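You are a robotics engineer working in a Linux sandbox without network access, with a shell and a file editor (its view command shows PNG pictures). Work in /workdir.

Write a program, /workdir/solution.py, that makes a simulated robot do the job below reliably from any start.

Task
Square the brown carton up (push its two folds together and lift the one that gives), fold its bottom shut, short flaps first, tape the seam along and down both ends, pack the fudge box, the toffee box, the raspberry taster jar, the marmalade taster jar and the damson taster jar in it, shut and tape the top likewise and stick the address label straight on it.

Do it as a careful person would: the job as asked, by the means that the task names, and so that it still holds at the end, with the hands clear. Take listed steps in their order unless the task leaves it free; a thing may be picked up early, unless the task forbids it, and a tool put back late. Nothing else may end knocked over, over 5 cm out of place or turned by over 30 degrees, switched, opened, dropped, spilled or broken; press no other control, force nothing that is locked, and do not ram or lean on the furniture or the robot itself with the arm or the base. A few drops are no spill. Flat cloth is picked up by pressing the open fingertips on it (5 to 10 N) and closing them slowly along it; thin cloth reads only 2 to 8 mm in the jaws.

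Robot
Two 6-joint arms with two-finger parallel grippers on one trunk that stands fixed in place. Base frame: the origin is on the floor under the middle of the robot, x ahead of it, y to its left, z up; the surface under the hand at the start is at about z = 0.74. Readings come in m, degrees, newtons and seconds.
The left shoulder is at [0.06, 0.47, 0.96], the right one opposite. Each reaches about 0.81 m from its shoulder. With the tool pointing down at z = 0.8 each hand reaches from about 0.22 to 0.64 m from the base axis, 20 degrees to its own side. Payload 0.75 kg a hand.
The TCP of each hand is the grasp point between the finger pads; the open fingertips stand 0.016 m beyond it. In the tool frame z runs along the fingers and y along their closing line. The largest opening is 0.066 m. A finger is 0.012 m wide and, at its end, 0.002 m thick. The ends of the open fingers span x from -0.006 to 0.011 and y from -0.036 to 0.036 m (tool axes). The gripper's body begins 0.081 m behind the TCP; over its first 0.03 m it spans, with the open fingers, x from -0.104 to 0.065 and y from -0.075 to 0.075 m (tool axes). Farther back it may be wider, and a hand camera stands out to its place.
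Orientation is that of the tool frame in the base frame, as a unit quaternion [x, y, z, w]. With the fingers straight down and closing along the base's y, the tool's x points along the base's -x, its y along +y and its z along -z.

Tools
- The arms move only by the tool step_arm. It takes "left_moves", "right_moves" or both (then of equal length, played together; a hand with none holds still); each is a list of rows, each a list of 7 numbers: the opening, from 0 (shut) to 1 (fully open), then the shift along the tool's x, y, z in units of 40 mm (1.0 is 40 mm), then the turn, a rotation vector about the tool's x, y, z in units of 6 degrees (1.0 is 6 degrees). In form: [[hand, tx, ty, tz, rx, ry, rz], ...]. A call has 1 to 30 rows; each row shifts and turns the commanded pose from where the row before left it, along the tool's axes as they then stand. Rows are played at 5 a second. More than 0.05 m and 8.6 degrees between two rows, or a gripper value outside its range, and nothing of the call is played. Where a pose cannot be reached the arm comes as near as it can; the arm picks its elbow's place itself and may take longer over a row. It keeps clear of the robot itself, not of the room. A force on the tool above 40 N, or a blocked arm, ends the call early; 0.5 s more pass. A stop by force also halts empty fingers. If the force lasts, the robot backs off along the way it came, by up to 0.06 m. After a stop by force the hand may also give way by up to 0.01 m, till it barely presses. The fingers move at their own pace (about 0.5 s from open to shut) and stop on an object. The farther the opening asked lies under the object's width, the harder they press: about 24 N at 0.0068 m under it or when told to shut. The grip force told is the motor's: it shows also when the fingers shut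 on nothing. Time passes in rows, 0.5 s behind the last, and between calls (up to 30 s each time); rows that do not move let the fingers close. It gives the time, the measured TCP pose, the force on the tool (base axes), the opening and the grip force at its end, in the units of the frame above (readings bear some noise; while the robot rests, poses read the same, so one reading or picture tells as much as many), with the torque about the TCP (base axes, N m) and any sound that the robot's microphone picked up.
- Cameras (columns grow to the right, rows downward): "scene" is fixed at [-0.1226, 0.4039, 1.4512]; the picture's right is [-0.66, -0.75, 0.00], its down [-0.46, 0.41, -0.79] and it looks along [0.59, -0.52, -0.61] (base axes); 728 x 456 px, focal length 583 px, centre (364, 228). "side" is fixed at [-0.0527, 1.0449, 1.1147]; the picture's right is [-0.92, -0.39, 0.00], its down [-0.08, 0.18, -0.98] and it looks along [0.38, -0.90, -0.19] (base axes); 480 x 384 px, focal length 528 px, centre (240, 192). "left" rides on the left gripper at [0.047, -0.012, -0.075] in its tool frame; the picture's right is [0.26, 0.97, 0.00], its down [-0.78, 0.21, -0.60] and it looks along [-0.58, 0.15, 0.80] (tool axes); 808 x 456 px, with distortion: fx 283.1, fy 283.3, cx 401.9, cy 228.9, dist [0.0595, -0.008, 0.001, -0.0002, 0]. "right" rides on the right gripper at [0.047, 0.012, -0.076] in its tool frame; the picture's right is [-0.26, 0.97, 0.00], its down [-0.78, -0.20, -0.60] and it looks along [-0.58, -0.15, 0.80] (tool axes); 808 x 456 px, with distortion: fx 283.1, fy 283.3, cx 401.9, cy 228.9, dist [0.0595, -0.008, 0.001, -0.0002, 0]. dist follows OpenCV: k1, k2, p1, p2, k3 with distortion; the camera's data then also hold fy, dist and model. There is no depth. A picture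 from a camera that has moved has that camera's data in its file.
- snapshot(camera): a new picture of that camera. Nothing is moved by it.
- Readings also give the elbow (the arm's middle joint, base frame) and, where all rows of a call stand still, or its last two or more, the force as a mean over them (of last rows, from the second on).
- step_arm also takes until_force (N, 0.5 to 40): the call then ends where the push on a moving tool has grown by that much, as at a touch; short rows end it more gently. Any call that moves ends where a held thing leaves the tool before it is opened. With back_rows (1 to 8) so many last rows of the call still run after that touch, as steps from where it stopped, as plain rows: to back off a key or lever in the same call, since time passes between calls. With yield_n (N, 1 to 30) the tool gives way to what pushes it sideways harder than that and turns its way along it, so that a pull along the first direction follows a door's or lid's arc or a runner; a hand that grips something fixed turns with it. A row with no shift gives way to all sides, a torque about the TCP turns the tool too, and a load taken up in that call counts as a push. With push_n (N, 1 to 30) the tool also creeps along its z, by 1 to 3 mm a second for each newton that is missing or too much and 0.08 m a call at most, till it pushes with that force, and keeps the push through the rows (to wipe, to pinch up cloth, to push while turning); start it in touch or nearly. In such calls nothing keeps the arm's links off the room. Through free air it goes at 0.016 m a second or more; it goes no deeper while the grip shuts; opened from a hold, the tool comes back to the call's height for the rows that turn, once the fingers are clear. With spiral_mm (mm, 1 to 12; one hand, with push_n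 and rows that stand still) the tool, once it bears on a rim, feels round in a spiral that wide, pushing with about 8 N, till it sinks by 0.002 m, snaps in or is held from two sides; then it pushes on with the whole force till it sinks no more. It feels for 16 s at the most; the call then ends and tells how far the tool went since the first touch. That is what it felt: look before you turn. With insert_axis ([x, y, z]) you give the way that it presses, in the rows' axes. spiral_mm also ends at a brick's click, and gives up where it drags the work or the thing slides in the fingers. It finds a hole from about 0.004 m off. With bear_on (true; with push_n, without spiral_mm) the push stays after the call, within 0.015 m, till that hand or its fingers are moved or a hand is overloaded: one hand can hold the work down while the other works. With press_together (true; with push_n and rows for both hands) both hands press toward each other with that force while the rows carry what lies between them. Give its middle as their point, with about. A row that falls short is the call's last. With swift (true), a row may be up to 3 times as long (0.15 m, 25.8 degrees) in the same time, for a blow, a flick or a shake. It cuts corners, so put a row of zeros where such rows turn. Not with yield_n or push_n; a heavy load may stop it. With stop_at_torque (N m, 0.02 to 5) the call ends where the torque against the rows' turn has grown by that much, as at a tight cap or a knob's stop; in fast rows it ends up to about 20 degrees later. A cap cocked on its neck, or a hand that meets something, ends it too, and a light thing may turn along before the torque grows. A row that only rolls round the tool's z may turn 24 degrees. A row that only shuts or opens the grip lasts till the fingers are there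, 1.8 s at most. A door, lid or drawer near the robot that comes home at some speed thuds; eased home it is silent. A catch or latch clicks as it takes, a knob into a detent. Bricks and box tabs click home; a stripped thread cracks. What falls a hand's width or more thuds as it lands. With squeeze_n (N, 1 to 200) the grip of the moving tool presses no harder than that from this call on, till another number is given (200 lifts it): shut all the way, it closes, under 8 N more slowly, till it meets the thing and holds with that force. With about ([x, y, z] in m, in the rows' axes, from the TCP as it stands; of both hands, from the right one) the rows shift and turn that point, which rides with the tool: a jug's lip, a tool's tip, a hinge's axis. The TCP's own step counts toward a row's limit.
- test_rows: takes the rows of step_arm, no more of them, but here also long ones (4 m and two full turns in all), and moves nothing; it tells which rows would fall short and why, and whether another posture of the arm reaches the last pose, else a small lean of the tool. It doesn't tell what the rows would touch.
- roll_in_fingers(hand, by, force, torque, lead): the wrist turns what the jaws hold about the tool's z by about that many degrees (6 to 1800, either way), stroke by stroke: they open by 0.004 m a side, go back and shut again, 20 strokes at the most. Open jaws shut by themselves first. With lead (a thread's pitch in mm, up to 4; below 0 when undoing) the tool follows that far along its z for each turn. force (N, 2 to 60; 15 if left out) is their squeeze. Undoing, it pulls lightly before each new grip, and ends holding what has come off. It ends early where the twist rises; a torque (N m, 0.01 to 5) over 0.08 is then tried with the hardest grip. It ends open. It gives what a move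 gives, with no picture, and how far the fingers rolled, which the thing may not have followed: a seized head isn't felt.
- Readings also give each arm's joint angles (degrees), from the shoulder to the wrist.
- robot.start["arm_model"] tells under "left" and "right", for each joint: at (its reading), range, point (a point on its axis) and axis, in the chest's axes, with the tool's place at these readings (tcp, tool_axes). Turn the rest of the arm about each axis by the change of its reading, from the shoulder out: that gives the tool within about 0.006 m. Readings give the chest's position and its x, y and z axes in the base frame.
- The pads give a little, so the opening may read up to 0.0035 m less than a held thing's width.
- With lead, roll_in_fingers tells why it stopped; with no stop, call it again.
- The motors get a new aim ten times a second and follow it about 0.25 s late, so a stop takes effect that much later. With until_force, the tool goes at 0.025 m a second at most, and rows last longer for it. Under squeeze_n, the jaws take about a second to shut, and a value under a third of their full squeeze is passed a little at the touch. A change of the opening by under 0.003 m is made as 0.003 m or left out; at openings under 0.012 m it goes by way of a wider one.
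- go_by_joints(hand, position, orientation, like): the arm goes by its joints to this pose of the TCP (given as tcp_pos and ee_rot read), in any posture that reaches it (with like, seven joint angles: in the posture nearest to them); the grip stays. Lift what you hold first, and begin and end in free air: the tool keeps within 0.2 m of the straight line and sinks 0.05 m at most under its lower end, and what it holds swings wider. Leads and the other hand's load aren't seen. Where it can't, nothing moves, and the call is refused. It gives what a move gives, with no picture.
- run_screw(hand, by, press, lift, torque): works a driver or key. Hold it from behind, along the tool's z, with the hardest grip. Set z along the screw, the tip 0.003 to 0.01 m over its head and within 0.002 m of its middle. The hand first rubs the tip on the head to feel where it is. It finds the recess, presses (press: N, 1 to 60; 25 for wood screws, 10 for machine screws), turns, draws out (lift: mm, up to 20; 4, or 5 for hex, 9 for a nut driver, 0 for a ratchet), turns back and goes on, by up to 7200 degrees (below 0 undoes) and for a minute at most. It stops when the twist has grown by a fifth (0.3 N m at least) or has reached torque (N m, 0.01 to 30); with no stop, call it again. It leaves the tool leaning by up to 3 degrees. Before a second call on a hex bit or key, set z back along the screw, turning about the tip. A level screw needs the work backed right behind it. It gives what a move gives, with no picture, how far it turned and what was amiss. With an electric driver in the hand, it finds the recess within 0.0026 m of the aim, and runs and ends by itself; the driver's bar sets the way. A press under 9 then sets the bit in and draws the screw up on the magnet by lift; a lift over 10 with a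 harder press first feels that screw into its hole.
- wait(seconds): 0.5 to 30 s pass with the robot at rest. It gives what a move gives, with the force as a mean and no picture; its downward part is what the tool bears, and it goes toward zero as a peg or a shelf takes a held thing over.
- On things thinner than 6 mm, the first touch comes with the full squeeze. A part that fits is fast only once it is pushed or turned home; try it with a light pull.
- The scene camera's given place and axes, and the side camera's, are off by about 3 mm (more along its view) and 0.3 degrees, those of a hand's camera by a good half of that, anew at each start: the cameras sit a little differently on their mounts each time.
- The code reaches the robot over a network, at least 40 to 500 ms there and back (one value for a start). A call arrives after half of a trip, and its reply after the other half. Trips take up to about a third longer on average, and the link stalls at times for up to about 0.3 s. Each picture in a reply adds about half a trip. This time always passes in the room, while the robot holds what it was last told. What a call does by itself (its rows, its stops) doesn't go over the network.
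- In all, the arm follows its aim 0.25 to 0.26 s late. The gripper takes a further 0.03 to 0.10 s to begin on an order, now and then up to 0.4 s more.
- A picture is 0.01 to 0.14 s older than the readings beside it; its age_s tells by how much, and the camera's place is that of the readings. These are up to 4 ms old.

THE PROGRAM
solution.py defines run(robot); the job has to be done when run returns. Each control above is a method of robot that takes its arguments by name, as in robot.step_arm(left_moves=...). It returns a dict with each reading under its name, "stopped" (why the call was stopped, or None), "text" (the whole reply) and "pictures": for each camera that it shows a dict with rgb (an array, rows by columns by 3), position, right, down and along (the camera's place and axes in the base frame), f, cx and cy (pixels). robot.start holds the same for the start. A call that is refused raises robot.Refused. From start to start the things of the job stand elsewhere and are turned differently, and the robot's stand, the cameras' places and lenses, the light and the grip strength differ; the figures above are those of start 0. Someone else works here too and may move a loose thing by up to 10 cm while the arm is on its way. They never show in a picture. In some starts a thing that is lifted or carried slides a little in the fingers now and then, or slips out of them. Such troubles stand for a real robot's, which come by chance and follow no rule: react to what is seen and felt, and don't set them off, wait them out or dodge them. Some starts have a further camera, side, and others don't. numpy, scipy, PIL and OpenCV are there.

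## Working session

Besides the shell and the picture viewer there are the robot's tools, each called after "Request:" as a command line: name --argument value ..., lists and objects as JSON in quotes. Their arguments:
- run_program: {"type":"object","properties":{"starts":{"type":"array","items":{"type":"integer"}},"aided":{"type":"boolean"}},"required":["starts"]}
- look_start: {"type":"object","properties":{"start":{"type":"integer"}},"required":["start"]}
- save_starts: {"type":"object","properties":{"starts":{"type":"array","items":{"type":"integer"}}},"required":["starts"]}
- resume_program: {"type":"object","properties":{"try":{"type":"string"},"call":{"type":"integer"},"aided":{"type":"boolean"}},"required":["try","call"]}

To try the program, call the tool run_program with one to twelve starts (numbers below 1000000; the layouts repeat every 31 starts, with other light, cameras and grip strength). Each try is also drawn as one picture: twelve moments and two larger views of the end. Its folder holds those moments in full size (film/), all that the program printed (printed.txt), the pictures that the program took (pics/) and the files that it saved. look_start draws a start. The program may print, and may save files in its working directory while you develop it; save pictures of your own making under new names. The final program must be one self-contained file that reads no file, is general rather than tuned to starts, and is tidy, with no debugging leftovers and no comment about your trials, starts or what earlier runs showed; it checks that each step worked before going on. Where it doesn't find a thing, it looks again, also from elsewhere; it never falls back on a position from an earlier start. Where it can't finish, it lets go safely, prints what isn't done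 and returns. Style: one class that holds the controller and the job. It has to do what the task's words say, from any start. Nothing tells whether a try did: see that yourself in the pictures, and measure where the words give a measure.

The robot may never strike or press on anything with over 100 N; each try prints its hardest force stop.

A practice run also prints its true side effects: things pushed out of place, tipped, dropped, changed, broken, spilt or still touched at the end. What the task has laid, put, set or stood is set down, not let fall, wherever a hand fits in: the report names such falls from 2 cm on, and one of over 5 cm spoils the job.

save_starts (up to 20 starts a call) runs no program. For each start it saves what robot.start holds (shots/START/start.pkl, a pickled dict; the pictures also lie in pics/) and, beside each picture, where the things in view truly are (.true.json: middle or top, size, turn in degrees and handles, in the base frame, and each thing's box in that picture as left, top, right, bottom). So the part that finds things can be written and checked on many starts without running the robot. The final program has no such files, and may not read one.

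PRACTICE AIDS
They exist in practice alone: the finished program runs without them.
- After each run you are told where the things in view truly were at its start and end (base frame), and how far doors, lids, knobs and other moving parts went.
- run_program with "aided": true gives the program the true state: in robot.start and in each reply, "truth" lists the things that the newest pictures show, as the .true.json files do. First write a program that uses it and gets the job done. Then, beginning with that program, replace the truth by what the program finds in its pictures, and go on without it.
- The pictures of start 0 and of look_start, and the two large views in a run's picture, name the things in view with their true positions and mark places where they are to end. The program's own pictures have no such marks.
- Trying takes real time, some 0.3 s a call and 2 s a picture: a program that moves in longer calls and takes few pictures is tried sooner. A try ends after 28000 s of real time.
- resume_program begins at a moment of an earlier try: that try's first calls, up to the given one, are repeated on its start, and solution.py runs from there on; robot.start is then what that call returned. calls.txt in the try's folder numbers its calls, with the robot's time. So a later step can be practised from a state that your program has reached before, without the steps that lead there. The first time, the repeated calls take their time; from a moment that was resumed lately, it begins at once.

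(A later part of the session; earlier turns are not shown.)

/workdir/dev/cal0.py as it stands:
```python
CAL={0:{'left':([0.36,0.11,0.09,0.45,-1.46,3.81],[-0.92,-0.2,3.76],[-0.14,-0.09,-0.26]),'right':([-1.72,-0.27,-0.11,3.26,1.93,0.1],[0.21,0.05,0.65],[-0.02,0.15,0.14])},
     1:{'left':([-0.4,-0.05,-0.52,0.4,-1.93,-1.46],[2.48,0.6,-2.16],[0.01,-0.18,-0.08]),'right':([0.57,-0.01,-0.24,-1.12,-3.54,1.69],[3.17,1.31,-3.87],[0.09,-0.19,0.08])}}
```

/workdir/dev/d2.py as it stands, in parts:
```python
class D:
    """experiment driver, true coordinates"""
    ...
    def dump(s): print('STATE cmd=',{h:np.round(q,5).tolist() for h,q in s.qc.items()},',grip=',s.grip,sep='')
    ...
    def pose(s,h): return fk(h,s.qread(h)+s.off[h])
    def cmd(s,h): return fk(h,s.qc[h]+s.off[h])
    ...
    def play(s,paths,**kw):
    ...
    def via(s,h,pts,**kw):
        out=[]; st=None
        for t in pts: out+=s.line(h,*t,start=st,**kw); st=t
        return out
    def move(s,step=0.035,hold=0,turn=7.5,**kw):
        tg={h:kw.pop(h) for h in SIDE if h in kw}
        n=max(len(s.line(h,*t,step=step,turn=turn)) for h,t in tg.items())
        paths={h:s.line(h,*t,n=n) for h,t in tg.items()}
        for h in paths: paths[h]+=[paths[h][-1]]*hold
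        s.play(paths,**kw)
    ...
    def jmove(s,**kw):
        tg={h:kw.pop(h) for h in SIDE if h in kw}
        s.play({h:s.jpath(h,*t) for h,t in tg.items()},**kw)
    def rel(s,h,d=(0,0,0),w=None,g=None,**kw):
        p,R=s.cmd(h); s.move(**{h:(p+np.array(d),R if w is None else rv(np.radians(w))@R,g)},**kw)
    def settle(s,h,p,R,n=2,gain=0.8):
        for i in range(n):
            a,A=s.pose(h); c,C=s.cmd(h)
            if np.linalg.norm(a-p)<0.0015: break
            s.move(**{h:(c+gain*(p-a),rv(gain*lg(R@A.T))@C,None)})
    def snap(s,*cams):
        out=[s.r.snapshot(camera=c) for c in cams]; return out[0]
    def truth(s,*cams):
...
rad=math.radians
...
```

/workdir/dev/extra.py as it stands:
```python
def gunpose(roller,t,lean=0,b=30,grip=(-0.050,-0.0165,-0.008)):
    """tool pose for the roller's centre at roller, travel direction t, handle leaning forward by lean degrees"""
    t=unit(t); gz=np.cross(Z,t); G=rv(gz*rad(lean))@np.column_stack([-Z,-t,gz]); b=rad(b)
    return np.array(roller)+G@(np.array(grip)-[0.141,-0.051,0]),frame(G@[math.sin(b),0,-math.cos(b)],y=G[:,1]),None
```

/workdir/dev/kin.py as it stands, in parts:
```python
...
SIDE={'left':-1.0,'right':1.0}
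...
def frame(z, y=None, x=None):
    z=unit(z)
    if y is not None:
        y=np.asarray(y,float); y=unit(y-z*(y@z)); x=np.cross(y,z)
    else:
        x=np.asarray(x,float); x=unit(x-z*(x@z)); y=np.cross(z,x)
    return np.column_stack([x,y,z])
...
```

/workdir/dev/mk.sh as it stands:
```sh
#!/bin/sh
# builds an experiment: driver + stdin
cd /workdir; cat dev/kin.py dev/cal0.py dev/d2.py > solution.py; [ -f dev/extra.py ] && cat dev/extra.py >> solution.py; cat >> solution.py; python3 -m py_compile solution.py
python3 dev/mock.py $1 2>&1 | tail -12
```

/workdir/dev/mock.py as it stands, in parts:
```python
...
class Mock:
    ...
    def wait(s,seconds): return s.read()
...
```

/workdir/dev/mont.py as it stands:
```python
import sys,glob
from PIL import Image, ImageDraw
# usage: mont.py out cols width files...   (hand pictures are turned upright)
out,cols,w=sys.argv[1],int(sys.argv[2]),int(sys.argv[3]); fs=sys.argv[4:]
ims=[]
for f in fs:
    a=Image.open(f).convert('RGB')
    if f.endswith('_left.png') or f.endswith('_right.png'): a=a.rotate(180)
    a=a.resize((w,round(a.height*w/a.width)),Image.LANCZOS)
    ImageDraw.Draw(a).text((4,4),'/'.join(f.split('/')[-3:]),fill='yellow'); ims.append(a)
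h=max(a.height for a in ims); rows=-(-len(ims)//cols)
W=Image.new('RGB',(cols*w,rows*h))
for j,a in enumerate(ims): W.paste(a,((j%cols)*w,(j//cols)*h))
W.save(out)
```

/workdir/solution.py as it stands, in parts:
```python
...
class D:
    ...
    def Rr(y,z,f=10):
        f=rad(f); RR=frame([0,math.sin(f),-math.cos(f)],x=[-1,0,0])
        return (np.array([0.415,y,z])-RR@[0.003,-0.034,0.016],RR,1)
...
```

View /workdir/pics/a.png

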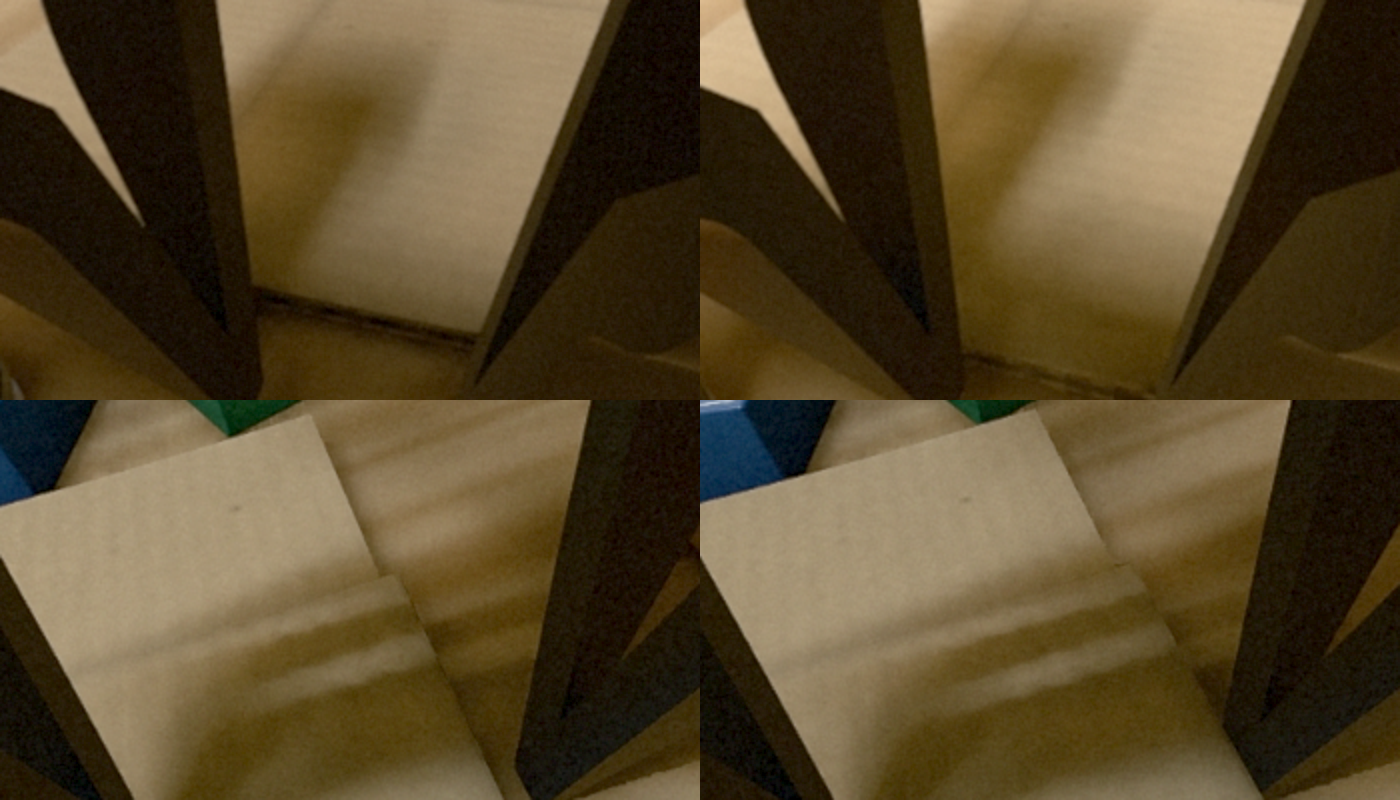

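```bash
cd /workdir; dev/mk.sh <<'E'
def run(robot):
    d=D(robot); d.quiet=True
    def inner(sg,y,z,f):
        f=rad(f); RR=frame([0,-sg*math.sin(f),-math.cos(f)],x=[-1,0,0])
        return (np.array([0.42,y,z])-RR@[0.003,sg*0.033,0.016],RR,1)
    def outer(sg,y,z,f):
        f=rad(f); RR=frame([0,-sg*math.sin(f),-math.cos(f)],x=[-1,0,0])
        return (np.array([0.42,y,z])-RR@[0.003,-sg*0.002,0.016],RR,0)
    def show(tag):
        s=''
        for h in SIDE:
            (q,Q),(p,R)=d.pose(h),d.cmd(h); s+=f" {h[0]} {np.round(q*1000).astype(int).tolist()} e{np.round((q-p)*1000).astype(int).tolist()} F{np.round(d.last[h+'_wrist_force']).astype(int).tolist()}"
        print(tag,s); return d.truth()
    yl,yr=0.04,-0.32
    for name,fl,al,fr,ar in (('in10/in10',inner,10,inner,10),('out27/out27',outer,27,outer,27)):
        L=lambda y,z:fl(1,y,z,al); Rr=lambda y,z:fr(-1,y,z,ar)
        d.jmove(left=L(yl+0.012,0.80),right=Rr(yr-0.012,0.80))
        d.move(left=L(yl+0.012,0.742),right=Rr(yr-0.012,0.744),step=0.012,hold=1)
        d.settle('left',*L(yl+0.012,0.741)[:2]); d.settle('right',*Rr(yr-0.012,0.743)[:2])
        show(name)
        (a,A),(b,B)=d.cmd('left'),d.cmd('right')
        d.move(left=(a-Y*0.026,A,None),right=(b+Y*0.028,B,None),step=0.004,hold=1); show('push')
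        for i in range(3):
            d.rel('right',[0,0.002,0.015],step=0.004,hold=1); T=show('lift')
        if T['brown carton left wall']['now']>5: d.dump(); return
        d.rel('right',[0,-0.006,-0.035],step=0.008)
        d.move(left=L(yl+0.03,0.75),right=Rr(yr-0.02,0.75),step=0.012)
        d.move(left=L(yl+0.03,0.80),right=Rr(yr-0.02,0.80))
        c=d.truth()['brown carton']['centre']; yl,yr=c[1]+0.105,c[1]-0.255
E
```

```text
mock ok
```

Request:
run_program --starts '[0]' --aided true

```text
start 0: the program ran to its end; ended at 40 s after 37 calls; force stops 1, the hardest at 40 N; side effects: none; picture: runs/014_start0/film.png
truly, at the start (base frame, m): brown carton middle [0.42, -0.065, 0.742], turned -90.0 degrees; fudge box middle [0.609, -0.219, 0.754], turned -16.0 degrees; brown carton inside top [0.375, -0.065, 0.818], turned -90.0 degrees; toffee box middle [0.613, -0.3, 0.757], turned 19.0 degrees; raspberry taster jar middle [0.332, 0.106, 0.761], turned 81.0 degrees; marmalade taster jar middle [0.483, 0.091, 0.761], turned -70.0 degrees; damson taster jar middle [0.345, 0.172, 0.761], turned -23.0 degrees; address label middle [0.63, 0.07, 0.815], turned -90.0 degrees; brown carton back bottom flap middle [0.331, -0.215, 0.751], turned to 0.0 degrees (shut 90.0, open 0.0); brown carton back wall middle [0.42, -0.215, 0.751], turned to 178.0 degrees (shut 90.0, open 0.0); brown carton left bottom flap middle [0.335, -0.035, 0.748], turned to 0.0 degrees (shut 90.0, open 0.0); brown carton back top flap middle [0.509, -0.215, 0.751], turned to 0.0 degrees (shut 90.0, open 0.0); brown carton front bottom flap middle [0.331, -0.065, 0.742], turned to 0.0 degrees (shut 90.0, open 0.0); brown carton left wall middle [0.42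, -0.035, 0.748], turned to 2.0 degrees (shut 90.0, open 0.0); brown carton front top flap middle [0.509, -0.065, 0.742], turned to 0.0 degrees (shut 90.0, open 0.0); brown carton left top flap middle [0.505, -0.035, 0.748], turned to 0.0 degrees (shut 90.0, open 0.0)
truly, at the end (base frame, m): brown carton middle [0.432, -0.052, 0.742], turned -91.0 degrees; fudge box middle [0.609, -0.219, 0.754], turned -16.0 degrees; brown carton inside top [0.388, -0.051, 0.818], turned -91.0 degrees; toffee box middle [0.613, -0.3, 0.757], turned 19.0 degrees; raspberry taster jar middle [0.332, 0.106, 0.761], turned 81.0 degrees; marmalade taster jar middle [0.483, 0.091, 0.761], turned -70.0 degrees; damson taster jar middle [0.345, 0.172, 0.761], turned -23.0 degrees; address label middle [0.63, 0.07, 0.815], turned -90.0 degrees; red tape gun middle [0.43, -0.451, 0.769], turned 10.0 degrees; brown carton right wall middle [0.429, -0.232, 0.744], turned to 2.0 degrees (shut 90.0, open 0.0); brown carton left wall middle [0.433, -0.022, 0.748], turned to 2.0 degrees (shut 90.0, open 0.0); brown carton left bottom flap middle [0.348, -0.021, 0.748], turned to 0.0 degrees (shut 90.0, open 0.0); brown carton right bottom flap middle [0.344, -0.231, 0.744], turned to -0.0 degrees (shut 90.0, open 0.0); brown carton back wall middle [0.43, -0.202, 0.751], turned to 178.0 degrees (shut 90.0, open 0.0); brown carton left top flap middle [0.518, -0.024, 0.748], turned to 0.0 degrees (shut 90.0, open 0.0); brown carton back bottom flap middle [0.341, -0.201, 0.751], turned to 0.1 degrees (shut 90.0, open 0.0)
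truly, parts that move: brown carton back bottom flap turns from 90 (shut) to 0 (open) degrees: 0 at the start, 0 to 0.1 on the way, 0.1 at the end; brown carton back wall turns from 90 (shut) to 0 (open) degrees: 178 at the start, 178 to 178 on the way, 178 at the end; brown carton left bottom flap turns from 90 (shut) to 0 (open) degrees: 0 at the start, 0 to 0 on the way, 0 at the end; brown carton back top flap turns from 90 (shut) to 0 (open) degrees: 0 at the start, 0 to 0.1 on the way, 0.1 at the end; brown carton front bottom flap turns from 90 (shut) to 0 (open) degrees: 0 at the start, 0 to 0 on the way, 0 at the end; brown carton left wall turns from 90 (shut) to 0 (open) degrees: 2 at the start, 2 to 2 on the way, 2 at the end; brown carton front top flap turns from 90 (shut) to 0 (open) degrees: 0 at the start, 0 to 0.2 on the way, 0.2 at the end; brown carton left top flap turns from 90 (shut) to 0 (open) degrees: 0 at the start, 0 to 0 on the way, 0 at the end
, 1, 5] r [422, -303, 764] e[3, 1, 4] F[2, 0, 5]
TRUTH bbf=0 btf=0 bw=178 fbf=0 ftf=0 lbf=0 ltf=0 lw=2 | carton [0.42, -0.065, 0.742] y-90.0 t0 
push  l [433, 10, 761] e[12, 11, 5] F[-15, 22, 9] r [423, -287, 763] e[4, -11, 2] F[-12, -11, 11]
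TRUTH bbf=0 btf=0 bw=178 fbf=0 ftf=0 lbf=0 ltf=0 lw=2 | carton [0.424, -0.059, 0.743] y-91.0 t1 
lift  l [434, 10, 762] e[12, 11, 5] F[-13, 20, 8] r [420, -286, 765] e[0, -13, -10] F[3, -4, -10]
TRUTH bbf=0 btf=0 bw=178 fbf=-0 ftf=0 lbf=0 ltf=0 lw=2 | carton [0.423, -0.059, 0.743] y-91.0 t0 
lift  l [434, 10, 762] e[13, 11, 5] F[-10, 15, 9] r [418, -287, 777] e[-2, -15, -13] F[1, -5, -12]
TRUTH bbf=0 btf=0 bw=178 fbf=-0 ftf=0 lbf=0 ltf=0 lw=2 | carton [0.423, -0.06, 0.745] y-92.0 t2 
lift  l [435, 10, 765] e[14, 11, 8] F[-8, 14, 13] r [419, -286, 791] e[-1, -17, -14] F[2, -6, -13]
TRUTH bbf=0 btf=0 bw=178 fbf=-0 ftf=0 lbf=0 ltf=0 lw=2 | carton [0.424, -0.061, 0.75] y-92.0 t4 
TRUTH bbf=0 btf=0 bw=178 fbf=-0 lbf=0 ltf=0 lw=2 | carton [0.426, -0.058, 0.742] y-91.0 t0 | gun [0.429, -0.451, 0.769] y10.0 t0 
r 26.7 p [429, -331, 766] e [12, 8, 23] [1.6, -1.5, -2.7] F [3, 1, 3] M [-0.53, -0.01, -0.03] w 0.0 stopped in row 1 (right hand): the force on the tool passed its limit at 40 N (the reading
out27/out27  l [423, 68, 754] e[2, -1, 5] F[3, -4, -1] r [429, -331, 766] e[0, 0, 0] F[3, 1, 3]
TRUTH bbf=0 btf=0 bw=178 fbf=-0 lbf=0 ltf=0 lw=2 | carton [0.426, -0.058, 0.742] y-91.0 t0 | gun [0.43, -0.451, 0.769] y10.0 t0 
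push  l [432, 54, 758] e[10, 10, 9] F[-12, 15, 7] r [431, -320, 766] e[3, -17, 0] F[-8, -10, 6]
TRUTH btf=0 bw=178 fbf=0 ftf=0 lbf=0 ltf=0 lw=2 | carton [0.432, -0.054, 0.742] y-91.0 t0 | gun [0.43, -0.451, 0.769] y10.0 t0 
lift  l [432, 54, 757] e[11, 10, 9] F[-11, 15, 8] r [429, -320, 771] e[0, -19, -10] F[1, -7, -9]
TRUTH btf=0 bw=178 fbf=0 ftf=0 lbf=0 ltf=0 lw=2 | carton [0.432, -0.054, 0.743] y-92.0 t1 | gun [0.43, -0.451, 0.769] y10.0 t0 
lift  l [433, 54, 757] e[12, 11, 8] F[-10, 14, 7] r [430, -319, 786] e[1, -20, -10] F[1, -7, -9]
TRUTH btf=0 bw=178 fbf=0 ftf=0 lbf=0 ltf=0 lw=2 | carton [0.432, -0.054, 0.748] y-92.0 t3 | gun [0.43, -0.451, 0.769] y10.0 t0 
lift  l [432, 54, 757] e[11, 11, 8] F[-9, 14, 7] r [431, -317, 801] e[3, -20, -10] F[0, -8, -8]
TRUTH btf=0 bw=178 fbf=0 ftf=0 lbf=0 ltf=0 lw=2 | carton [0.433, -0.054, 0.752] y-92.0 t6 | gun [0.43, -0.451, 0.769] y10.0 t0 
TRUTH bbf=0 btf=0 bw=178 fbf=0 lbf=0 ltf=0 lw=2 | carton [0.432, -0.052, 0.742] y-91.0 t0 | gun [0.43, -0.451, 0.769] y10.0 t0
```

```bash
cd /workdir
cat >> dev/extra.py <<'E'
def show(d,tag,*cams):
    s=''
    for h in SIDE:
        (q,Q),(p,R)=d.pose(h),d.cmd(h); s+=f" {h[0]}{np.round(q*1000).astype(int).tolist()} e{np.round((q-p)*1000).astype(int).tolist()} F{np.round(d.last[h+'_wrist_force']).astype(int).tolist()}"
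    print(tag,s.replace(', ',',')); return d.truth(*cams)
def carry(d,h,a,b,R,z=0.765,up=0.85):
    P=lambda p,z:np.array([p[0],p[1],z])
    d.jmove(**{h:(P(a,up),R,1)}); d.move(**{h:(P(a,z-0.004),R,1)},step=0.02,hold=1); d.rel(h,g=0.45,hold=3)
    d.play({h:d.via(h,[(P(a,up),R),(P(b,up),R)])}); d.move(**{h:(P(b,z-0.006),R)},step=0.015,hold=1); d.rel(h,g=1,hold=2); d.move(**{h:(P(b,up),R)})
E
dev/mk.sh <<'E'
def run(robot):
    d=D(robot); d.quiet=True
    R=frame([0.1,-0.1,-1],x=[-1,0,0])
    carry(d,'left',(0.345,0.172),(0.30,0.40),R)
    carry(d,'left',(0.332,0.106),(0.37,0.40),frame([0.1,-0.1,-1],x=[-1,0,0]))
    carry(d,'left',(0.483,0.091),(0.44,0.40),frame([0.15,-0.15,-1],x=[0,1,0]))
    RR=frame([0,0.15,-1],x=[0,-1,0]); Rr=lambda y,z:(np.array([0.42,y,z])-RR@[-0.004,0,0.016],RR,1)
    d.jmove(right=Rr(-0.335,0.82)); d.move(right=Rr(-0.335,0.741),step=0.012,hold=1); show(d,'a')
    d.move(right=Rr(-0.252,0.742),step=0.01,hold=1); show(d,'b')
    d.move(right=Rr(-0.27,0.82)); d.dump()
E
```

```text
mock ok
```

Request:
run_program --starts '[0]' --aided true

```text
start 0: the program ran to its end; ended at 53 s after 27 calls; force stops 0; side effects: marmalade taster jar was let fall 3 cm into its place; picture: runs/015_start0/film.png
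truly, at the start (base frame, m): brown carton middle [0.42, -0.065, 0.742], turned -90.0 degrees; fudge box middle [0.609, -0.219, 0.754], turned -16.0 degrees; brown carton inside top [0.375, -0.065, 0.818], turned -90.0 degrees; toffee box middle [0.613, -0.3, 0.757], turned 19.0 degrees; raspberry taster jar middle [0.332, 0.106, 0.761], turned 81.0 degrees; marmalade taster jar middle [0.483, 0.091, 0.761], turned -70.0 degrees; damson taster jar middle [0.345, 0.172, 0.761], turned -23.0 degrees; address label middle [0.63, 0.07, 0.815], turned -90.0 degrees; brown carton back bottom flap middle [0.331, -0.215, 0.751], turned to 0.0 degrees (shut 90.0, open 0.0); brown carton back wall middle [0.42, -0.215, 0.751], turned to 178.0 degrees (shut 90.0, open 0.0); brown carton left bottom flap middle [0.335, -0.035, 0.748], turned to 0.0 degrees (shut 90.0, open 0.0); brown carton back top flap middle [0.509, -0.215, 0.751], turned to 0.0 degrees (shut 90.0, open 0.0); brown carton front bottom flap middle [0.331, -0.065, 0.742], turned to 0.0 degrees (shut 90.0, open 0.0); brown carton left wall middle [0.42, -0.035, 0.748], turned to 2.0 degrees (shut 90.0, open 0.0); brown carton front top flap middle [0.509, -0.065, 0.742], turned to 0.0 degrees (shut 90.0, open 0.0); brown carton left top flap middle [0.505, -0.035, 0.748], turned to 0.0 degrees (shut 90.0, open 0.0)
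truly, at the end (base frame, m): brown carton middle [0.416, 0.003, 0.742], turned -90.0 degrees; fudge box middle [0.609, -0.219, 0.754], turned -16.0 degrees; brown carton inside top [0.371, 0.003, 0.818], turned -90.0 degrees; toffee box middle [0.613, -0.3, 0.757], turned 19.0 degrees; raspberry taster jar middle [0.361, 0.399, 0.761], turned 82.0 degrees; marmalade taster jar middle [0.483, 0.127, 0.761], turned -79.0 degrees; damson taster jar middle [0.298, 0.398, 0.761], turned -23.0 degrees; address label middle [0.63, 0.07, 0.815], turned -90.0 degrees; brown carton right wall middle [0.416, -0.177, 0.744], turned to 2.0 degrees (shut 90.0, open 0.0); brown carton back wall middle [0.416, -0.147, 0.751], turned to 178.0 degrees (shut 90.0, open 0.0); brown carton right top flap middle [0.501, -0.176, 0.744], turned to -0.0 degrees (shut 90.0, open 0.0); brown carton right bottom flap middle [0.331, -0.177, 0.744], turned to -0.0 degrees (shut 90.0, open 0.0); brown carton back top flap middle [0.505, -0.146, 0.751], turned to 0.0 degrees (shut 90.0, open 0.0); brown carton back bottom flap middle [0.327, -0.147, 0.751], turned to 0.0 degrees (shut 90.0, open 0.0); red tape gun middle [0.429, -0.451, 0.769], turned 10.0 degrees; teal t-shirt middle [0.609, 0.361, 0.775], its own corners (two of the hem, then the upper outer ends) [[0.634, 0.301, 0.741], [0.586, 0.351, 0.741], [0.62, 0.467, 0.741], [0.648, 0.385, 0.741]], the middle of its top edge [0.631, 0.377, 0.817], 17% lying open
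truly, parts that move: brown carton back bottom flap turns from 90 (shut) to 0 (open) degrees: 0 at the start, 0 to 0 on the way, 0 at the end; brown carton back wall turns from 90 (shut) to 0 (open) degrees: 178 at the start, 178 to 178 on the way, 178 at the end; brown carton left bottom flap turns from 90 (shut) to 0 (open) degrees: 0 at the start, 0 to 0 on the way, 0 at the end; brown carton back top flap turns from 90 (shut) to 0 (open) degrees: 0 at the start, 0 to 0 on the way, 0 at the end; brown carton front bottom flap turns from 90 (shut) to 0 (open) degrees: 0 at the start, 0 to 0 on the way, 0 at the end; brown carton left wall turns from 90 (shut) to 0 (open) degrees: 2 at the start, 2 to 2 on the way, 2 at the end; brown carton front top flap turns from 90 (shut) to 0 (open) degrees: 0 at the start, 0 to 0 on the way, 0 at the end; brown carton left top flap turns from 90 (shut) to 0 (open) degrees: 0 at the start, 0 to 0 on the way, 0 at the end
l 36.0 p [474, 164, 840] e [34, -236, -10] [0.3, 1.1, 0.3] F [0, 0, 2] M [0.24, 0.24, -0.04] w 0.03 stopped in row 6 (left hand): the held thing left the tool; the commanded pose is now the 
a  l[437,397,845] e[-3,-3,-5] F[2,0,-7] r[423,-340,759] e[3,1,3] F[1,0,5]
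TRUTH bbf=0 btf=0 bw=178 fbf=0 ftf=0 lw=2 | carton [0.42, -0.065, 0.742] y-90.0 t0 | gun [0.429, -0.451, 0.769] y10.0 t0 
b  l[438,398,846] e[-2,-2,-4] F[2,0,-6] r[420,-261,760] e[0,-2,3] F[-8,-6,2]
TRUTH bbf=0 btf=0 bw=178 fbf=0 ftf=0 lw=2 | carton [0.416, 0.003, 0.742] y-90.0 t0 | gun [0.429, -0.451, 0.769] y10.0 t0 
STATE cmd={'left': [0.10925, 0.2193, 2.05196, 0.19068, 0.73734, -1.67325], 'right': [0.45759, 0.36246, 1.88915, 0.12493, 0.80908, -1.26249]},grip={'left': 1, 'right': 1}
```

```bash
cd /workdir; dev/mk.sh <<'E'
def run(robot):
    d=D(robot,cmd={'left': [0.10925, 0.2193, 2.05196, 0.19068, 0.73734, -1.67325], 'right': [0.45759, 0.36246, 1.88915, 0.12493, 0.80908, -1.26249]},grip={'left': 1, 'right': 1}); d.quiet=True
    f=rad(45); RL=frame([0,-math.sin(f),-math.cos(f)],x=[-1,0,0]); tl=np.array([0.003,0.002,0.016])
    L=lambda y,z:(np.array([0.41,y,z])-RL@tl,RL,0)
    f=rad(38); RR=frame([0,math.sin(f),-math.cos(f)],x=[0,-1,0]); tr=np.array([0.010,0,0.016])
    Rr=lambda y,z:(np.array([0.41,y,z])-RR@tr,RR,0)
    def tips():
        (a,A),(b,B)=d.pose('left'),d.pose('right'); print('tips',((a+A@tl)*1000).round(1),((b+B@tr)*1000).round(1))
    d.jmove(left=L(0.118,0.82),right=Rr(-0.268,0.80))
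    d.move(left=L(0.118,0.745),right=Rr(-0.268,0.745),step=0.012,hold=1)
    d.move(left=L(0.118,0.728),right=Rr(-0.268,0.728),step=0.004,hold=1); tips()
    d.move(left=L(0.118,0.741),right=Rr(-0.268,0.741),step=0.004,hold=1); tips()
    d.move(left=L(0.108,0.741),right=Rr(-0.250,0.741),step=0.003,hold=1); tips(); show(d,'touch')
    d.snap('left','right')
    d.move(left=L(0.092,0.741),right=Rr(-0.228,0.741),step=0.003,hold=1); tips(); show(d,'push')
    for i in range(3):
        d.rel('right',[0,0.002,0.012],step=0.004,hold=1); tips(); T=show(d,'lift')
    d.snap('left','right'); d.dump()
E
```

```text
mock ok
```

Request:
resume_program --try "015_start0" --call 27 --aided true

```text
start 0: the program ran to its end; ended at 75 s after 18 calls; force stops 0; side effects: jam carton is still touched; jam carton right is still touched; jam carton back is still touched; jam carton left is still touched; marmalade taster jar was let fall 3 cm into its place; picture: runs/016_start0/film.png
truly, at the start (base frame, m): brown carton middle [0.42, -0.065, 0.742], turned -90.0 degrees; fudge box middle [0.609, -0.219, 0.754], turned -16.0 degrees; brown carton inside top [0.375, -0.065, 0.818], turned -90.0 degrees; toffee box middle [0.613, -0.3, 0.757], turned 19.0 degrees; raspberry taster jar middle [0.332, 0.106, 0.761], turned 81.0 degrees; marmalade taster jar middle [0.483, 0.091, 0.761], turned -70.0 degrees; damson taster jar middle [0.345, 0.172, 0.761], turned -23.0 degrees; address label middle [0.63, 0.07, 0.815], turned -90.0 degrees; brown carton back bottom flap middle [0.331, -0.215, 0.751], turned to 0.0 degrees (shut 90.0, open 0.0); brown carton back wall middle [0.42, -0.215, 0.751], turned to 178.0 degrees (shut 90.0, open 0.0);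 brown carton left bottom flap middle [0.335, -0.035, 0.748], turned to 0.0 degrees (shut 90.0, open 0.0); brown carton back top flap middle [0.509, -0.215, 0.751], turned to 0.0 degrees (shut 90.0, open 0.0); brown carton front bottom flap middle [0.331, -0.065, 0.742], turned to 0.0 degrees (shut 90.0, open 0.0); brown carton left wall middle [0.42, -0.035, 0.748], turned to 2.0 degrees (shut 90.0, open 0.0); brown carton front top flap middle [0.509, -0.065, 0.742], turned to 0.0 degrees (shut 90.0, open 0.0); brown carton left top flap middle [0.505, -0.035, 0.748], turned to 0.0 degrees (shut 90.0, open 0.0)
truly, at the end (base frame, m): brown carton middle [0.43, 0.011, 0.742], turned -90.0 degrees; fudge box middle [0.609, -0.219, 0.754], turned -16.0 degrees; brown carton inside top [0.385, 0.011, 0.818], turned -90.0 degrees; toffee box middle [0.613, -0.3, 0.757], turned 19.0 degrees; raspberry taster jar middle [0.361, 0.399, 0.761], turned 82.0 degrees; marmalade taster jar middle [0.485, 0.137, 0.761], turned -76.0 degrees; damson taster jar middle [0.298, 0.398, 0.761], turned -23.0 degrees; address label middle [0.63, 0.07, 0.815], turned -90.0 degrees; brown carton left wall middle [0.43, 0.043, 0.762], turned to 12.8 degrees (shut 90.0, open 0.0); brown carton right wall middle [0.43, -0.168, 0.758], turned to 12.8 degrees (shut 90.0, open 0.0); brown carton back wall middle [0.43, -0.135, 0.779], turned to 167.2 degrees (shut 90.0, open 0.0); brown carton left bottom flap middle [0.345, 0.043, 0.762], turned to 0.0 degrees (shut 90.0, open 0.0); brown carton right bottom flap middle [0.345, -0.167, 0.758], turned to -0.0 degrees (shut 90.0, open 0.0); brown carton left top flap middle [0.515, 0.043, 0.762], turned to 0.0 degrees (shut 90.0, open 0.0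); brown carton right top flap middle [0.515, -0.168, 0.758], turned to -0.0 degrees (shut 90.0, open 0.0); brown carton back bottom flap middle [0.341, -0.135, 0.779], turned to 0.0 degrees (shut 90.0, open 0.0)
truly, parts that move: brown carton back bottom flap turns from 90 (shut) to 0 (open) degrees: 0 at the start, 0 to 0 on the way, 0 at the end; brown carton back wall turns from 90 (shut) to 0 (open) degrees: 178 at the start, 167.2 to 178 on the way, 167.2 at the end; brown carton left bottom flap turns from 90 (shut) to 0 (open) degrees: 0 at the start, 0 to 0 on the way, 0 at the end; brown carton back top flap turns from 90 (shut) to 0 (open) degrees: 0 at the start, 0 to 0 on the way, 0 at the end; brown carton front bottom flap turns from 90 (shut) to 0 (open) degrees: 0 at the start, 0 to 0 on the way, 0 at the end; brown carton left wall turns from 90 (shut) to 0 (open) degrees: 2 at the start, 2 to 12.8 on the way, 12.8 at the end; brown carton front top flap turns from 90 (shut) to 0 (open) degrees: 0 at the start, 0 to 0 on the way, 0 at the end; brown carton left top flap turns from 90 (shut) to 0 (open) degrees: 0 at the start, 0 to 0 on the way, 0 at the end
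tips [410.7 116.3 739.1] [ 408.5 -265.2  740.6]
tips [410.  115.9 739.6] [ 407.3 -264.9  740.9]
tips [412.9 113.2 740.2] [ 410.8 -256.8  741.2]
touch  l[416,123,753] e[3,5,-1] F[-5,6,3] r[411,-259,760] e[1,-7,0] F[-4,-5,3]
TRUTH bbf=0 btf=0 bw=178 fbf=0 ftf=0 lbf=0 ltf=0 lw=2 | carton [0.416, 0.011, 0.742] y-90.0 t0 
tips [425.  112.9 741.1] [ 426.1 -255.9  742.4]
push  l[428,123,754] e[15,21,0] F[-10,18,8] r[426,-258,761] e[16,-28,1] F[-7,-18,8]
TRUTH btf=0 bw=178 lbf=0 ltf=0 lw=2 rbf=-0 rtf=-0 rw=2 | carton [0.425, 0.011, 0.742] y-92.0 t0 
tips [427.2 113.  741.8] [ 423.1 -255.9  742.2]
lift  l[430,123,755] e[17,21,1] F[-9,17,8] r[423,-258,761] e[13,-30,-11] F[5,-13,-10]
TRUTH bbf=0 bw=178 lbf=0 ltf=0 lw=2 rbf=-0 rtf=-0 rw=2 | carton [0.429, 0.011, 0.742] y-90.0 t0 
tips [427.2 113.  741.8] [ 424.8 -254.6  756.1]
lift  l[430,123,755] e[17,21,1] F[-8,17,7] r[425,-256,775] e[15,-30,-9] F[8,-12,-9]
TRUTH bbf=0 bw=173 lbf=0 ltf=0 lw=7 rbf=-0 rtf=-0 rw=7 | carton [0.43, 0.011, 0.742] y-90.0 t0 
tips [427.8 112.7 742.3] [ 424.3 -251.8  769.8]
lift  l[430,123,755] e[17,21,1] F[-7,15,7] r[424,-253,789] e[14,-29,-7] F[7,-12,-8]
TRUTH bbf=0 bw=167 lbf=0 ltf=0 lw=13 rbf=-0 rtf=-0 rw=13 | carton [0.43, 0.011, 0.742] y-90.0 t0 
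STATE cmd={'left': [0.56498, 0.74096, 1.78448, 1.40649, 0.67172, -0.70446], 'right': [0.36817, 0.49751, 2.02286, 1.04039, 0.67732, -2.129]},grip={'left': 0, 'right': 0}
```

```bash
cd /workdir
dev/mk.sh <<'E'
def run(robot):
    d=D(robot,cmd={'left': [0.56498, 0.74096, 1.78448, 1.40649, 0.67172, -0.70446], 'right': [0.36817, 0.49751, 2.02286, 1.04039, 0.67732, -2.129]},grip={'left': 0, 'right': 0}); d.quiet=True
    f=rad(45); RL=frame([0,-math.sin(f),-math.cos(f)],x=[-1,0,0]); tl=np.array([0.003,0.002,0.016])
    L=lambda y,z:(np.array([0.42,y,z])-RL@tl,RL,0)
    f=rad(38); RR=frame([0,math.sin(f),-math.cos(f)],x=[0,-1,0]); tr=np.array([-0.004,0,0.016])
    def A(th,ov):
        t=rad(th); return (np.array([0.42,-0.100-0.152*math.cos(t)+ov,0.7435+0.152*math.sin(t)])-RR@tr,RR,0)
    d.move(left=L(0.106,0.741),right=A(22,0.012),step=0.006,hold=1); show(d,'22')
    for th in (35,50,65,80,92):
        d.play({'right':[A(t,0.010) for t in np.linspace(th-12,th,5)]}); show(d,th)
    d.snap('left','right','side'); d.dump()
    for th in (80,70,60):
        d.move(right=A(th,-0.004),step=0.01); show(d,th)
E
```

```text
mock ok
```

Request:
resume_program --try "016_start0" --call 45 --aided true

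```text
start 0: the program ran to its end; ended at 93 s after 21 calls; force stops 0; side effects: jam carton back is still touched; jam carton left is still touched; marmalade taster jar was let fall 3 cm into its place; picture: runs/017_start0/film.png
truly, at the start (base frame, m): brown carton middle [0.42, -0.065, 0.742], turned -90.0 degrees; fudge box middle [0.609, -0.219, 0.754], turned -16.0 degrees; brown carton inside top [0.375, -0.065, 0.818], turned -90.0 degrees; toffee box middle [0.613, -0.3, 0.757], turned 19.0 degrees; raspberry taster jar middle [0.332, 0.106, 0.761], turned 81.0 degrees; marmalade taster jar middle [0.483, 0.091, 0.761], turned -70.0 degrees; damson taster jar middle [0.345, 0.172, 0.761], turned -23.0 degrees; address label middle [0.63, 0.07, 0.815], turned -90.0 degrees; brown carton back bottom flap middle [0.331, -0.215, 0.751], turned to 0.0 degrees (shut 90.0, open 0.0); brown carton back wall middle [0.42, -0.215, 0.751], turned to 178.0 degrees (shut 90.0, open 0.0); brown carton left bottom flap middle [0.335, -0.035, 0.748], turned to 0.0 degrees (shut 90.0, open 0.0); brown carton back top flap middle [0.509, -0.215, 0.751], turned to 0.0 degrees (shut 90.0, open 0.0); brown carton front bottom flap middle [0.331, -0.065, 0.742], turned to 0.0 degrees (shut 90.0, open 0.0); brown carton left wall middle [0.42, -0.035, 0.748], turned to 2.0 degrees (shut 90.0, open 0.0); brown carton front top flap middle [0.509, -0.065, 0.742], turned to 0.0 degrees (shut 90.0, open 0.0); brown carton left top flap middle [0.505, -0.035, 0.748], turned to 0.0 degrees (shut 90.0, open 0.0)
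truly, at the end (base frame, m): brown carton middle [0.43, 0.007, 0.743], turned -88.0 degrees; fudge box middle [0.609, -0.219, 0.754], turned -16.0 degrees; toffee box middle [0.613, -0.3, 0.757], turned 19.0 degrees; raspberry taster jar middle [0.361, 0.399, 0.761], turned 82.0 degrees; marmalade taster jar middle [0.489, 0.147, 0.761], turned -73.0 degrees; damson taster jar middle [0.298, 0.398, 0.761], turned -23.0 degrees; address label middle [0.63, 0.07, 0.815], turned -90.0 degrees; brown carton left wall middle [0.427, 0.072, 0.809], turned to 56.8 degrees (shut 90.0, open 0.0); brown carton right wall middle [0.435, -0.141, 0.805], turned to 56.8 degrees (shut 90.0, open 0.0); brown carton left bottom flap middle [0.342, 0.069, 0.809], turned to 0.0 degrees (shut 90.0, open 0.0); brown carton left top flap middle [0.512, 0.076, 0.809], turned to 0.0 degrees (shut 90.0, open 0.0); brown carton right bottom flap middle [0.35, -0.144, 0.805], turned to -0.0 degrees (shut 90.0, open 0.0); brown carton back wall middle [0.433, -0.076, 0.871], turned to 123.2 degrees (shut 90.0, open 0.0); brown carton right top flap middle [0.52, -0.137, 0.805], turned to -0.0 degrees (shut 90.0, open 0.0); brown carton back bottom flap middle [0.344, -0.079, 0.871], turned to 0.0 degrees (shut 90.0, open 0.0); brown carton front bottom flap middle [0.341, 0.004, 0.743], turned to 0.0 degrees (shut 90.0, open 0.0)
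truly, parts that move: brown carton back bottom flap turns from 90 (shut) to 0 (open) degrees: 0 at the start, 0 to 0 on the way, 0 at the end; brown carton back wall turns from 90 (shut) to 0 (open) degrees: 178 at the start, 86.2 to 178 on the way, 123.2 at the end; brown carton left bottom flap turns from 90 (shut) to 0 (open) degrees: 0 at the start, 0 to 0 on the way, 0 at the end; brown carton back top flap turns from 90 (shut) to 0 (open) degrees: 0 at the start, 0 to 0 on the way, 0 at the end; brown carton front bottom flap turns from 90 (shut) to 0 (open) degrees: 0 at the start, 0 to 0 on the way, 0 at the end; brown carton left wall turns from 90 (shut) to 0 (open) degrees: 2 at the start, 2 to 93.8 on the way, 56.8 at the end; brown carton front top flap turns from 90 (shut) to 0 (open) degrees: 0 at the start, 0 to 0 on the way, 0 at the end; brown carton left top flap turns from 90 (shut) to 0 (open) degrees: 0 at the start, 0 to 0 on the way, 0 at the end
22  l[428,125,755] e[5,9,1] F[-9,8,3] r[419,-251,802] e[-1,-9,-8] F[0,-4,-7]
TRUTH bbf=0 bw=171 lbf=0 ltf=0 lw=9 rbf=-0 rtf=-0 rw=9 | carton [0.427, 0.013, 0.748] y-90.0 t3 
35  l[431,127,755] e[8,11,1] F[-6,8,3] r[425,-244,833] e[5,-17,-8] F[0,-6,-7]
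TRUTH bbf=0 bw=172 lbf=0 ltf=0 lw=8 rbf=-0 rtf=-0 rw=8 | carton [0.431, 0.017, 0.759] y-90.0 t9 
50  l[434,132,754] e[11,16,0] F[-6,8,2] r[432,-225,863] e[12,-24,-7] F[1,-8,-5]
TRUTH bbf=0 bw=145 lbf=0 ltf=0 lw=35 rbf=-0 rtf=-0 rw=35 | carton [0.435, 0.019, 0.749] y-89.0 t4 
65  l[429,126,754] e[6,10,1] F[-6,8,4] r[426,-179,887] e[6,-12,-4] F[0,-4,-4]
TRUTH bbf=0 bw=118 lbf=0 ltf=0 lw=62 rbf=-0 rtf=-0 rw=62 | carton [0.431, 0.013, 0.742] y-89.0 t0 
80  l[426,122,755] e[3,7,1] F[-5,5,2] r[423,-136,906] e[3,-7,2] F[-7,-8,2]
TRUTH bbf=0 bw=100 lbf=0 ltf=0 lw=80 rbf=-0 rtf=-0 rw=80 | carton [0.43, 0.009, 0.743] y-88.0 t1 
92  l[426,121,755] e[3,5,1] F[-5,4,1] r[422,-103,908] e[2,-6,3] F[-8,-8,2]
TRUTH bbf=0 bw=86 lbf=0 ltf=0 lw=94 rbf=-0 rtf=-0 rw=94 | carton [0.43, 0.008, 0.743] y-88.0 t1 
STATE cmd={'left': [0.52413, 0.74321, 1.77902, 1.37424, 0.69546, -0.70589], 'right': [0.6358, 0.42195, 1.66768, 0.71972, 0.77317, -1.44845]},grip={'left': 0, 'right': 0}
80  l[426,121,754] e[3,6,1] F[-4,4,2] r[423,-143,903] e[3,0,0] F[8,4,0]
TRUTH bbf=0 bw=102 fbf=0 ftf=0 lbf=0 ltf=0 lw=78 rbf=-0 rtf=-0 rw=78 | carton [0.43, 0.008, 0.743] y-88.0 t1 
70  l[426,120,755] e[3,5,1] F[-3,4,1] r[423,-171,894] e[3,-2,-3] F[9,4,-2]
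TRUTH bbf=0 bw=113 fbf=0 ftf=0 lbf=0 ltf=0 lw=67 rbf=-0 rtf=-0 rw=67 | carton [0.43, 0.008, 0.743] y-88.0 t1 
60  l[426,120,755] e[3,4,1] F[-3,4,1] r[421,-195,881] e[1,-2,-4] F[10,3,-3]
TRUTH bbf=0 btf=0 bw=123 fbf=0 lbf=0 ltf=0 lw=57 rbf=-0 rtf=-0 rw=57 | carton [0.43, 0.007, 0.743] y-88.0 t0
```

```bash
cd /workdir
tail -22 runs/017_start0/calls.txt | tr '\n' ';'; python3 dev/mont.py pics/a.png 2 700 $(ls runs/017_start0/pics/*.png | tail -7 | head -4)
```

```text
45 74.7 s snapshot;46 76.7 s step_arm;47 76.9 s snapshot;48 78.7 s step_arm;49 78.9 s snapshot;50 80.7 s step_arm;51 80.8 s snapshot;52 82.6 s step_arm;53 82.8 s snapshot;54 84.6 s step_arm;55 84.8 s snapshot;56 86.6 s step_arm;57 86.8 s snapshot;58 87.0 s snapshot;59 87.3 s snapshot;60 87.6 s snapshot;61 89.4 s step_arm;62 89.6 s snapshot;63 91.0 s step_arm;64 91.2 s snapshot;65 92.5 s step_arm;66 92.7 s snapshot;
```

View /workdir/pics/a.png

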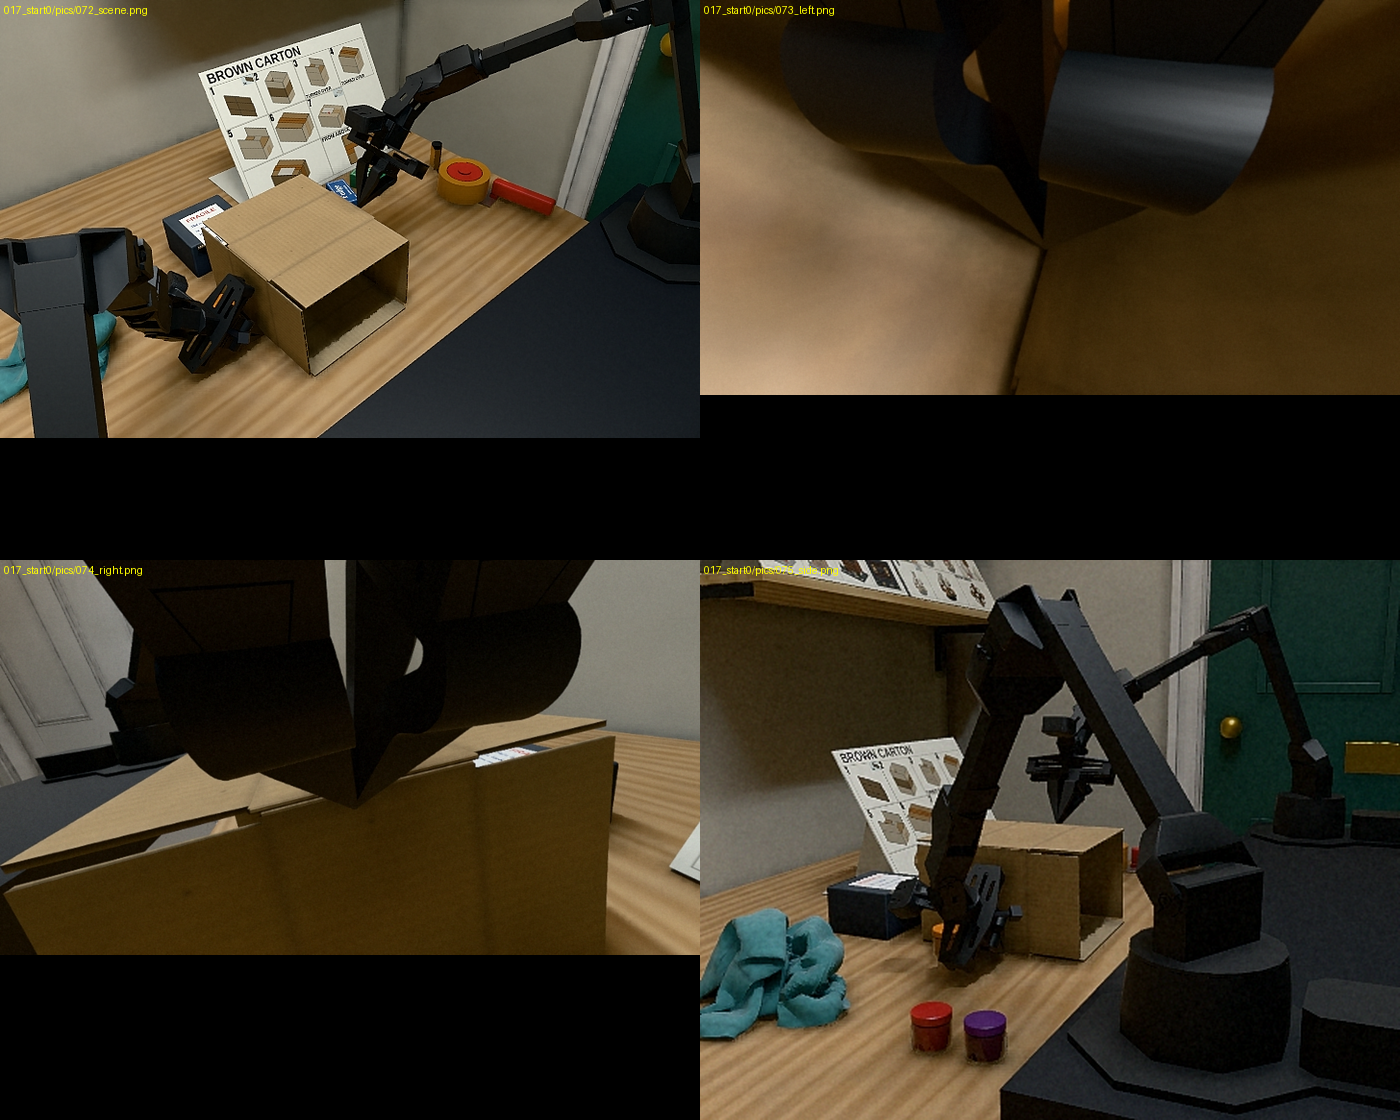

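```bash
cd /workdir; dev/mk.sh <<'E'
def run(robot):
    d=D(robot,cmd={'left': [0.52413, 0.74321, 1.77902, 1.37424, 0.69546, -0.70589], 'right': [0.6358, 0.42195, 1.66768, 0.71972, 0.77317, -1.44845]},grip={'left': 0, 'right': 0}); d.quiet=True
    f=rad(45); RL=frame([0,-math.sin(f),-math.cos(f)],x=[-1,0,0]); tl=np.array([0.003,0.002,0.016])
    L=lambda y,z:(np.array([0.42,y,z])-RL@tl,RL,0)
    f=rad(38); RR=frame([0,math.sin(f),-math.cos(f)],x=[0,-1,0]); tr=np.array([-0.004,0,0.016])
    def A(th,ov):
        t=rad(th); return (np.array([0.42,-0.100-0.152*math.cos(t)+ov,0.7435+0.152*math.sin(t)])-RR@tr,RR,0)
    d.play({'right':[A(t,-0.004) for t in np.linspace(88,50,10)]}); show(d,50)
    d.play({'right':[A(t,-0.014) for t in np.linspace(48,35,4)]}); show(d,35)
    d.move(right=A(30,-0.05)); T=show(d,'free'); robot.wait(seconds=10); T=show(d,'wait')
    th=T['brown carton left wall']['now']
    d.move(right=A(th,-0.02),step=0.01); d.move(right=A(th+2,0.015),step=0.005)
    d.play({'right':[A(t,0.012) for t in np.linspace(th+5,92,14)]}); show(d,92)
    for ph in (8,16,24,32):
        d.play({'left':[L(-0.100+0.21*math.cos(rad(p))-0.016,0.746+0.21*math.sin(rad(p))) for p in np.linspace(ph-6,ph,4)]}); show(d,ph)
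    d.snap('side'); d.dump()
    d.play({'left':[L(-0.100+0.21*math.cos(rad(p))-0.006,0.741+0.21*math.sin(rad(p))) for p in np.linspace(30,0,10)]}); show(d,0)
    d.play({'right':[A(t,-0.014) for t in np.linspace(88,40,14)]}); d.move(right=A(40,-0.05)); show(d,'free')
E
```

```text
mock ok
```

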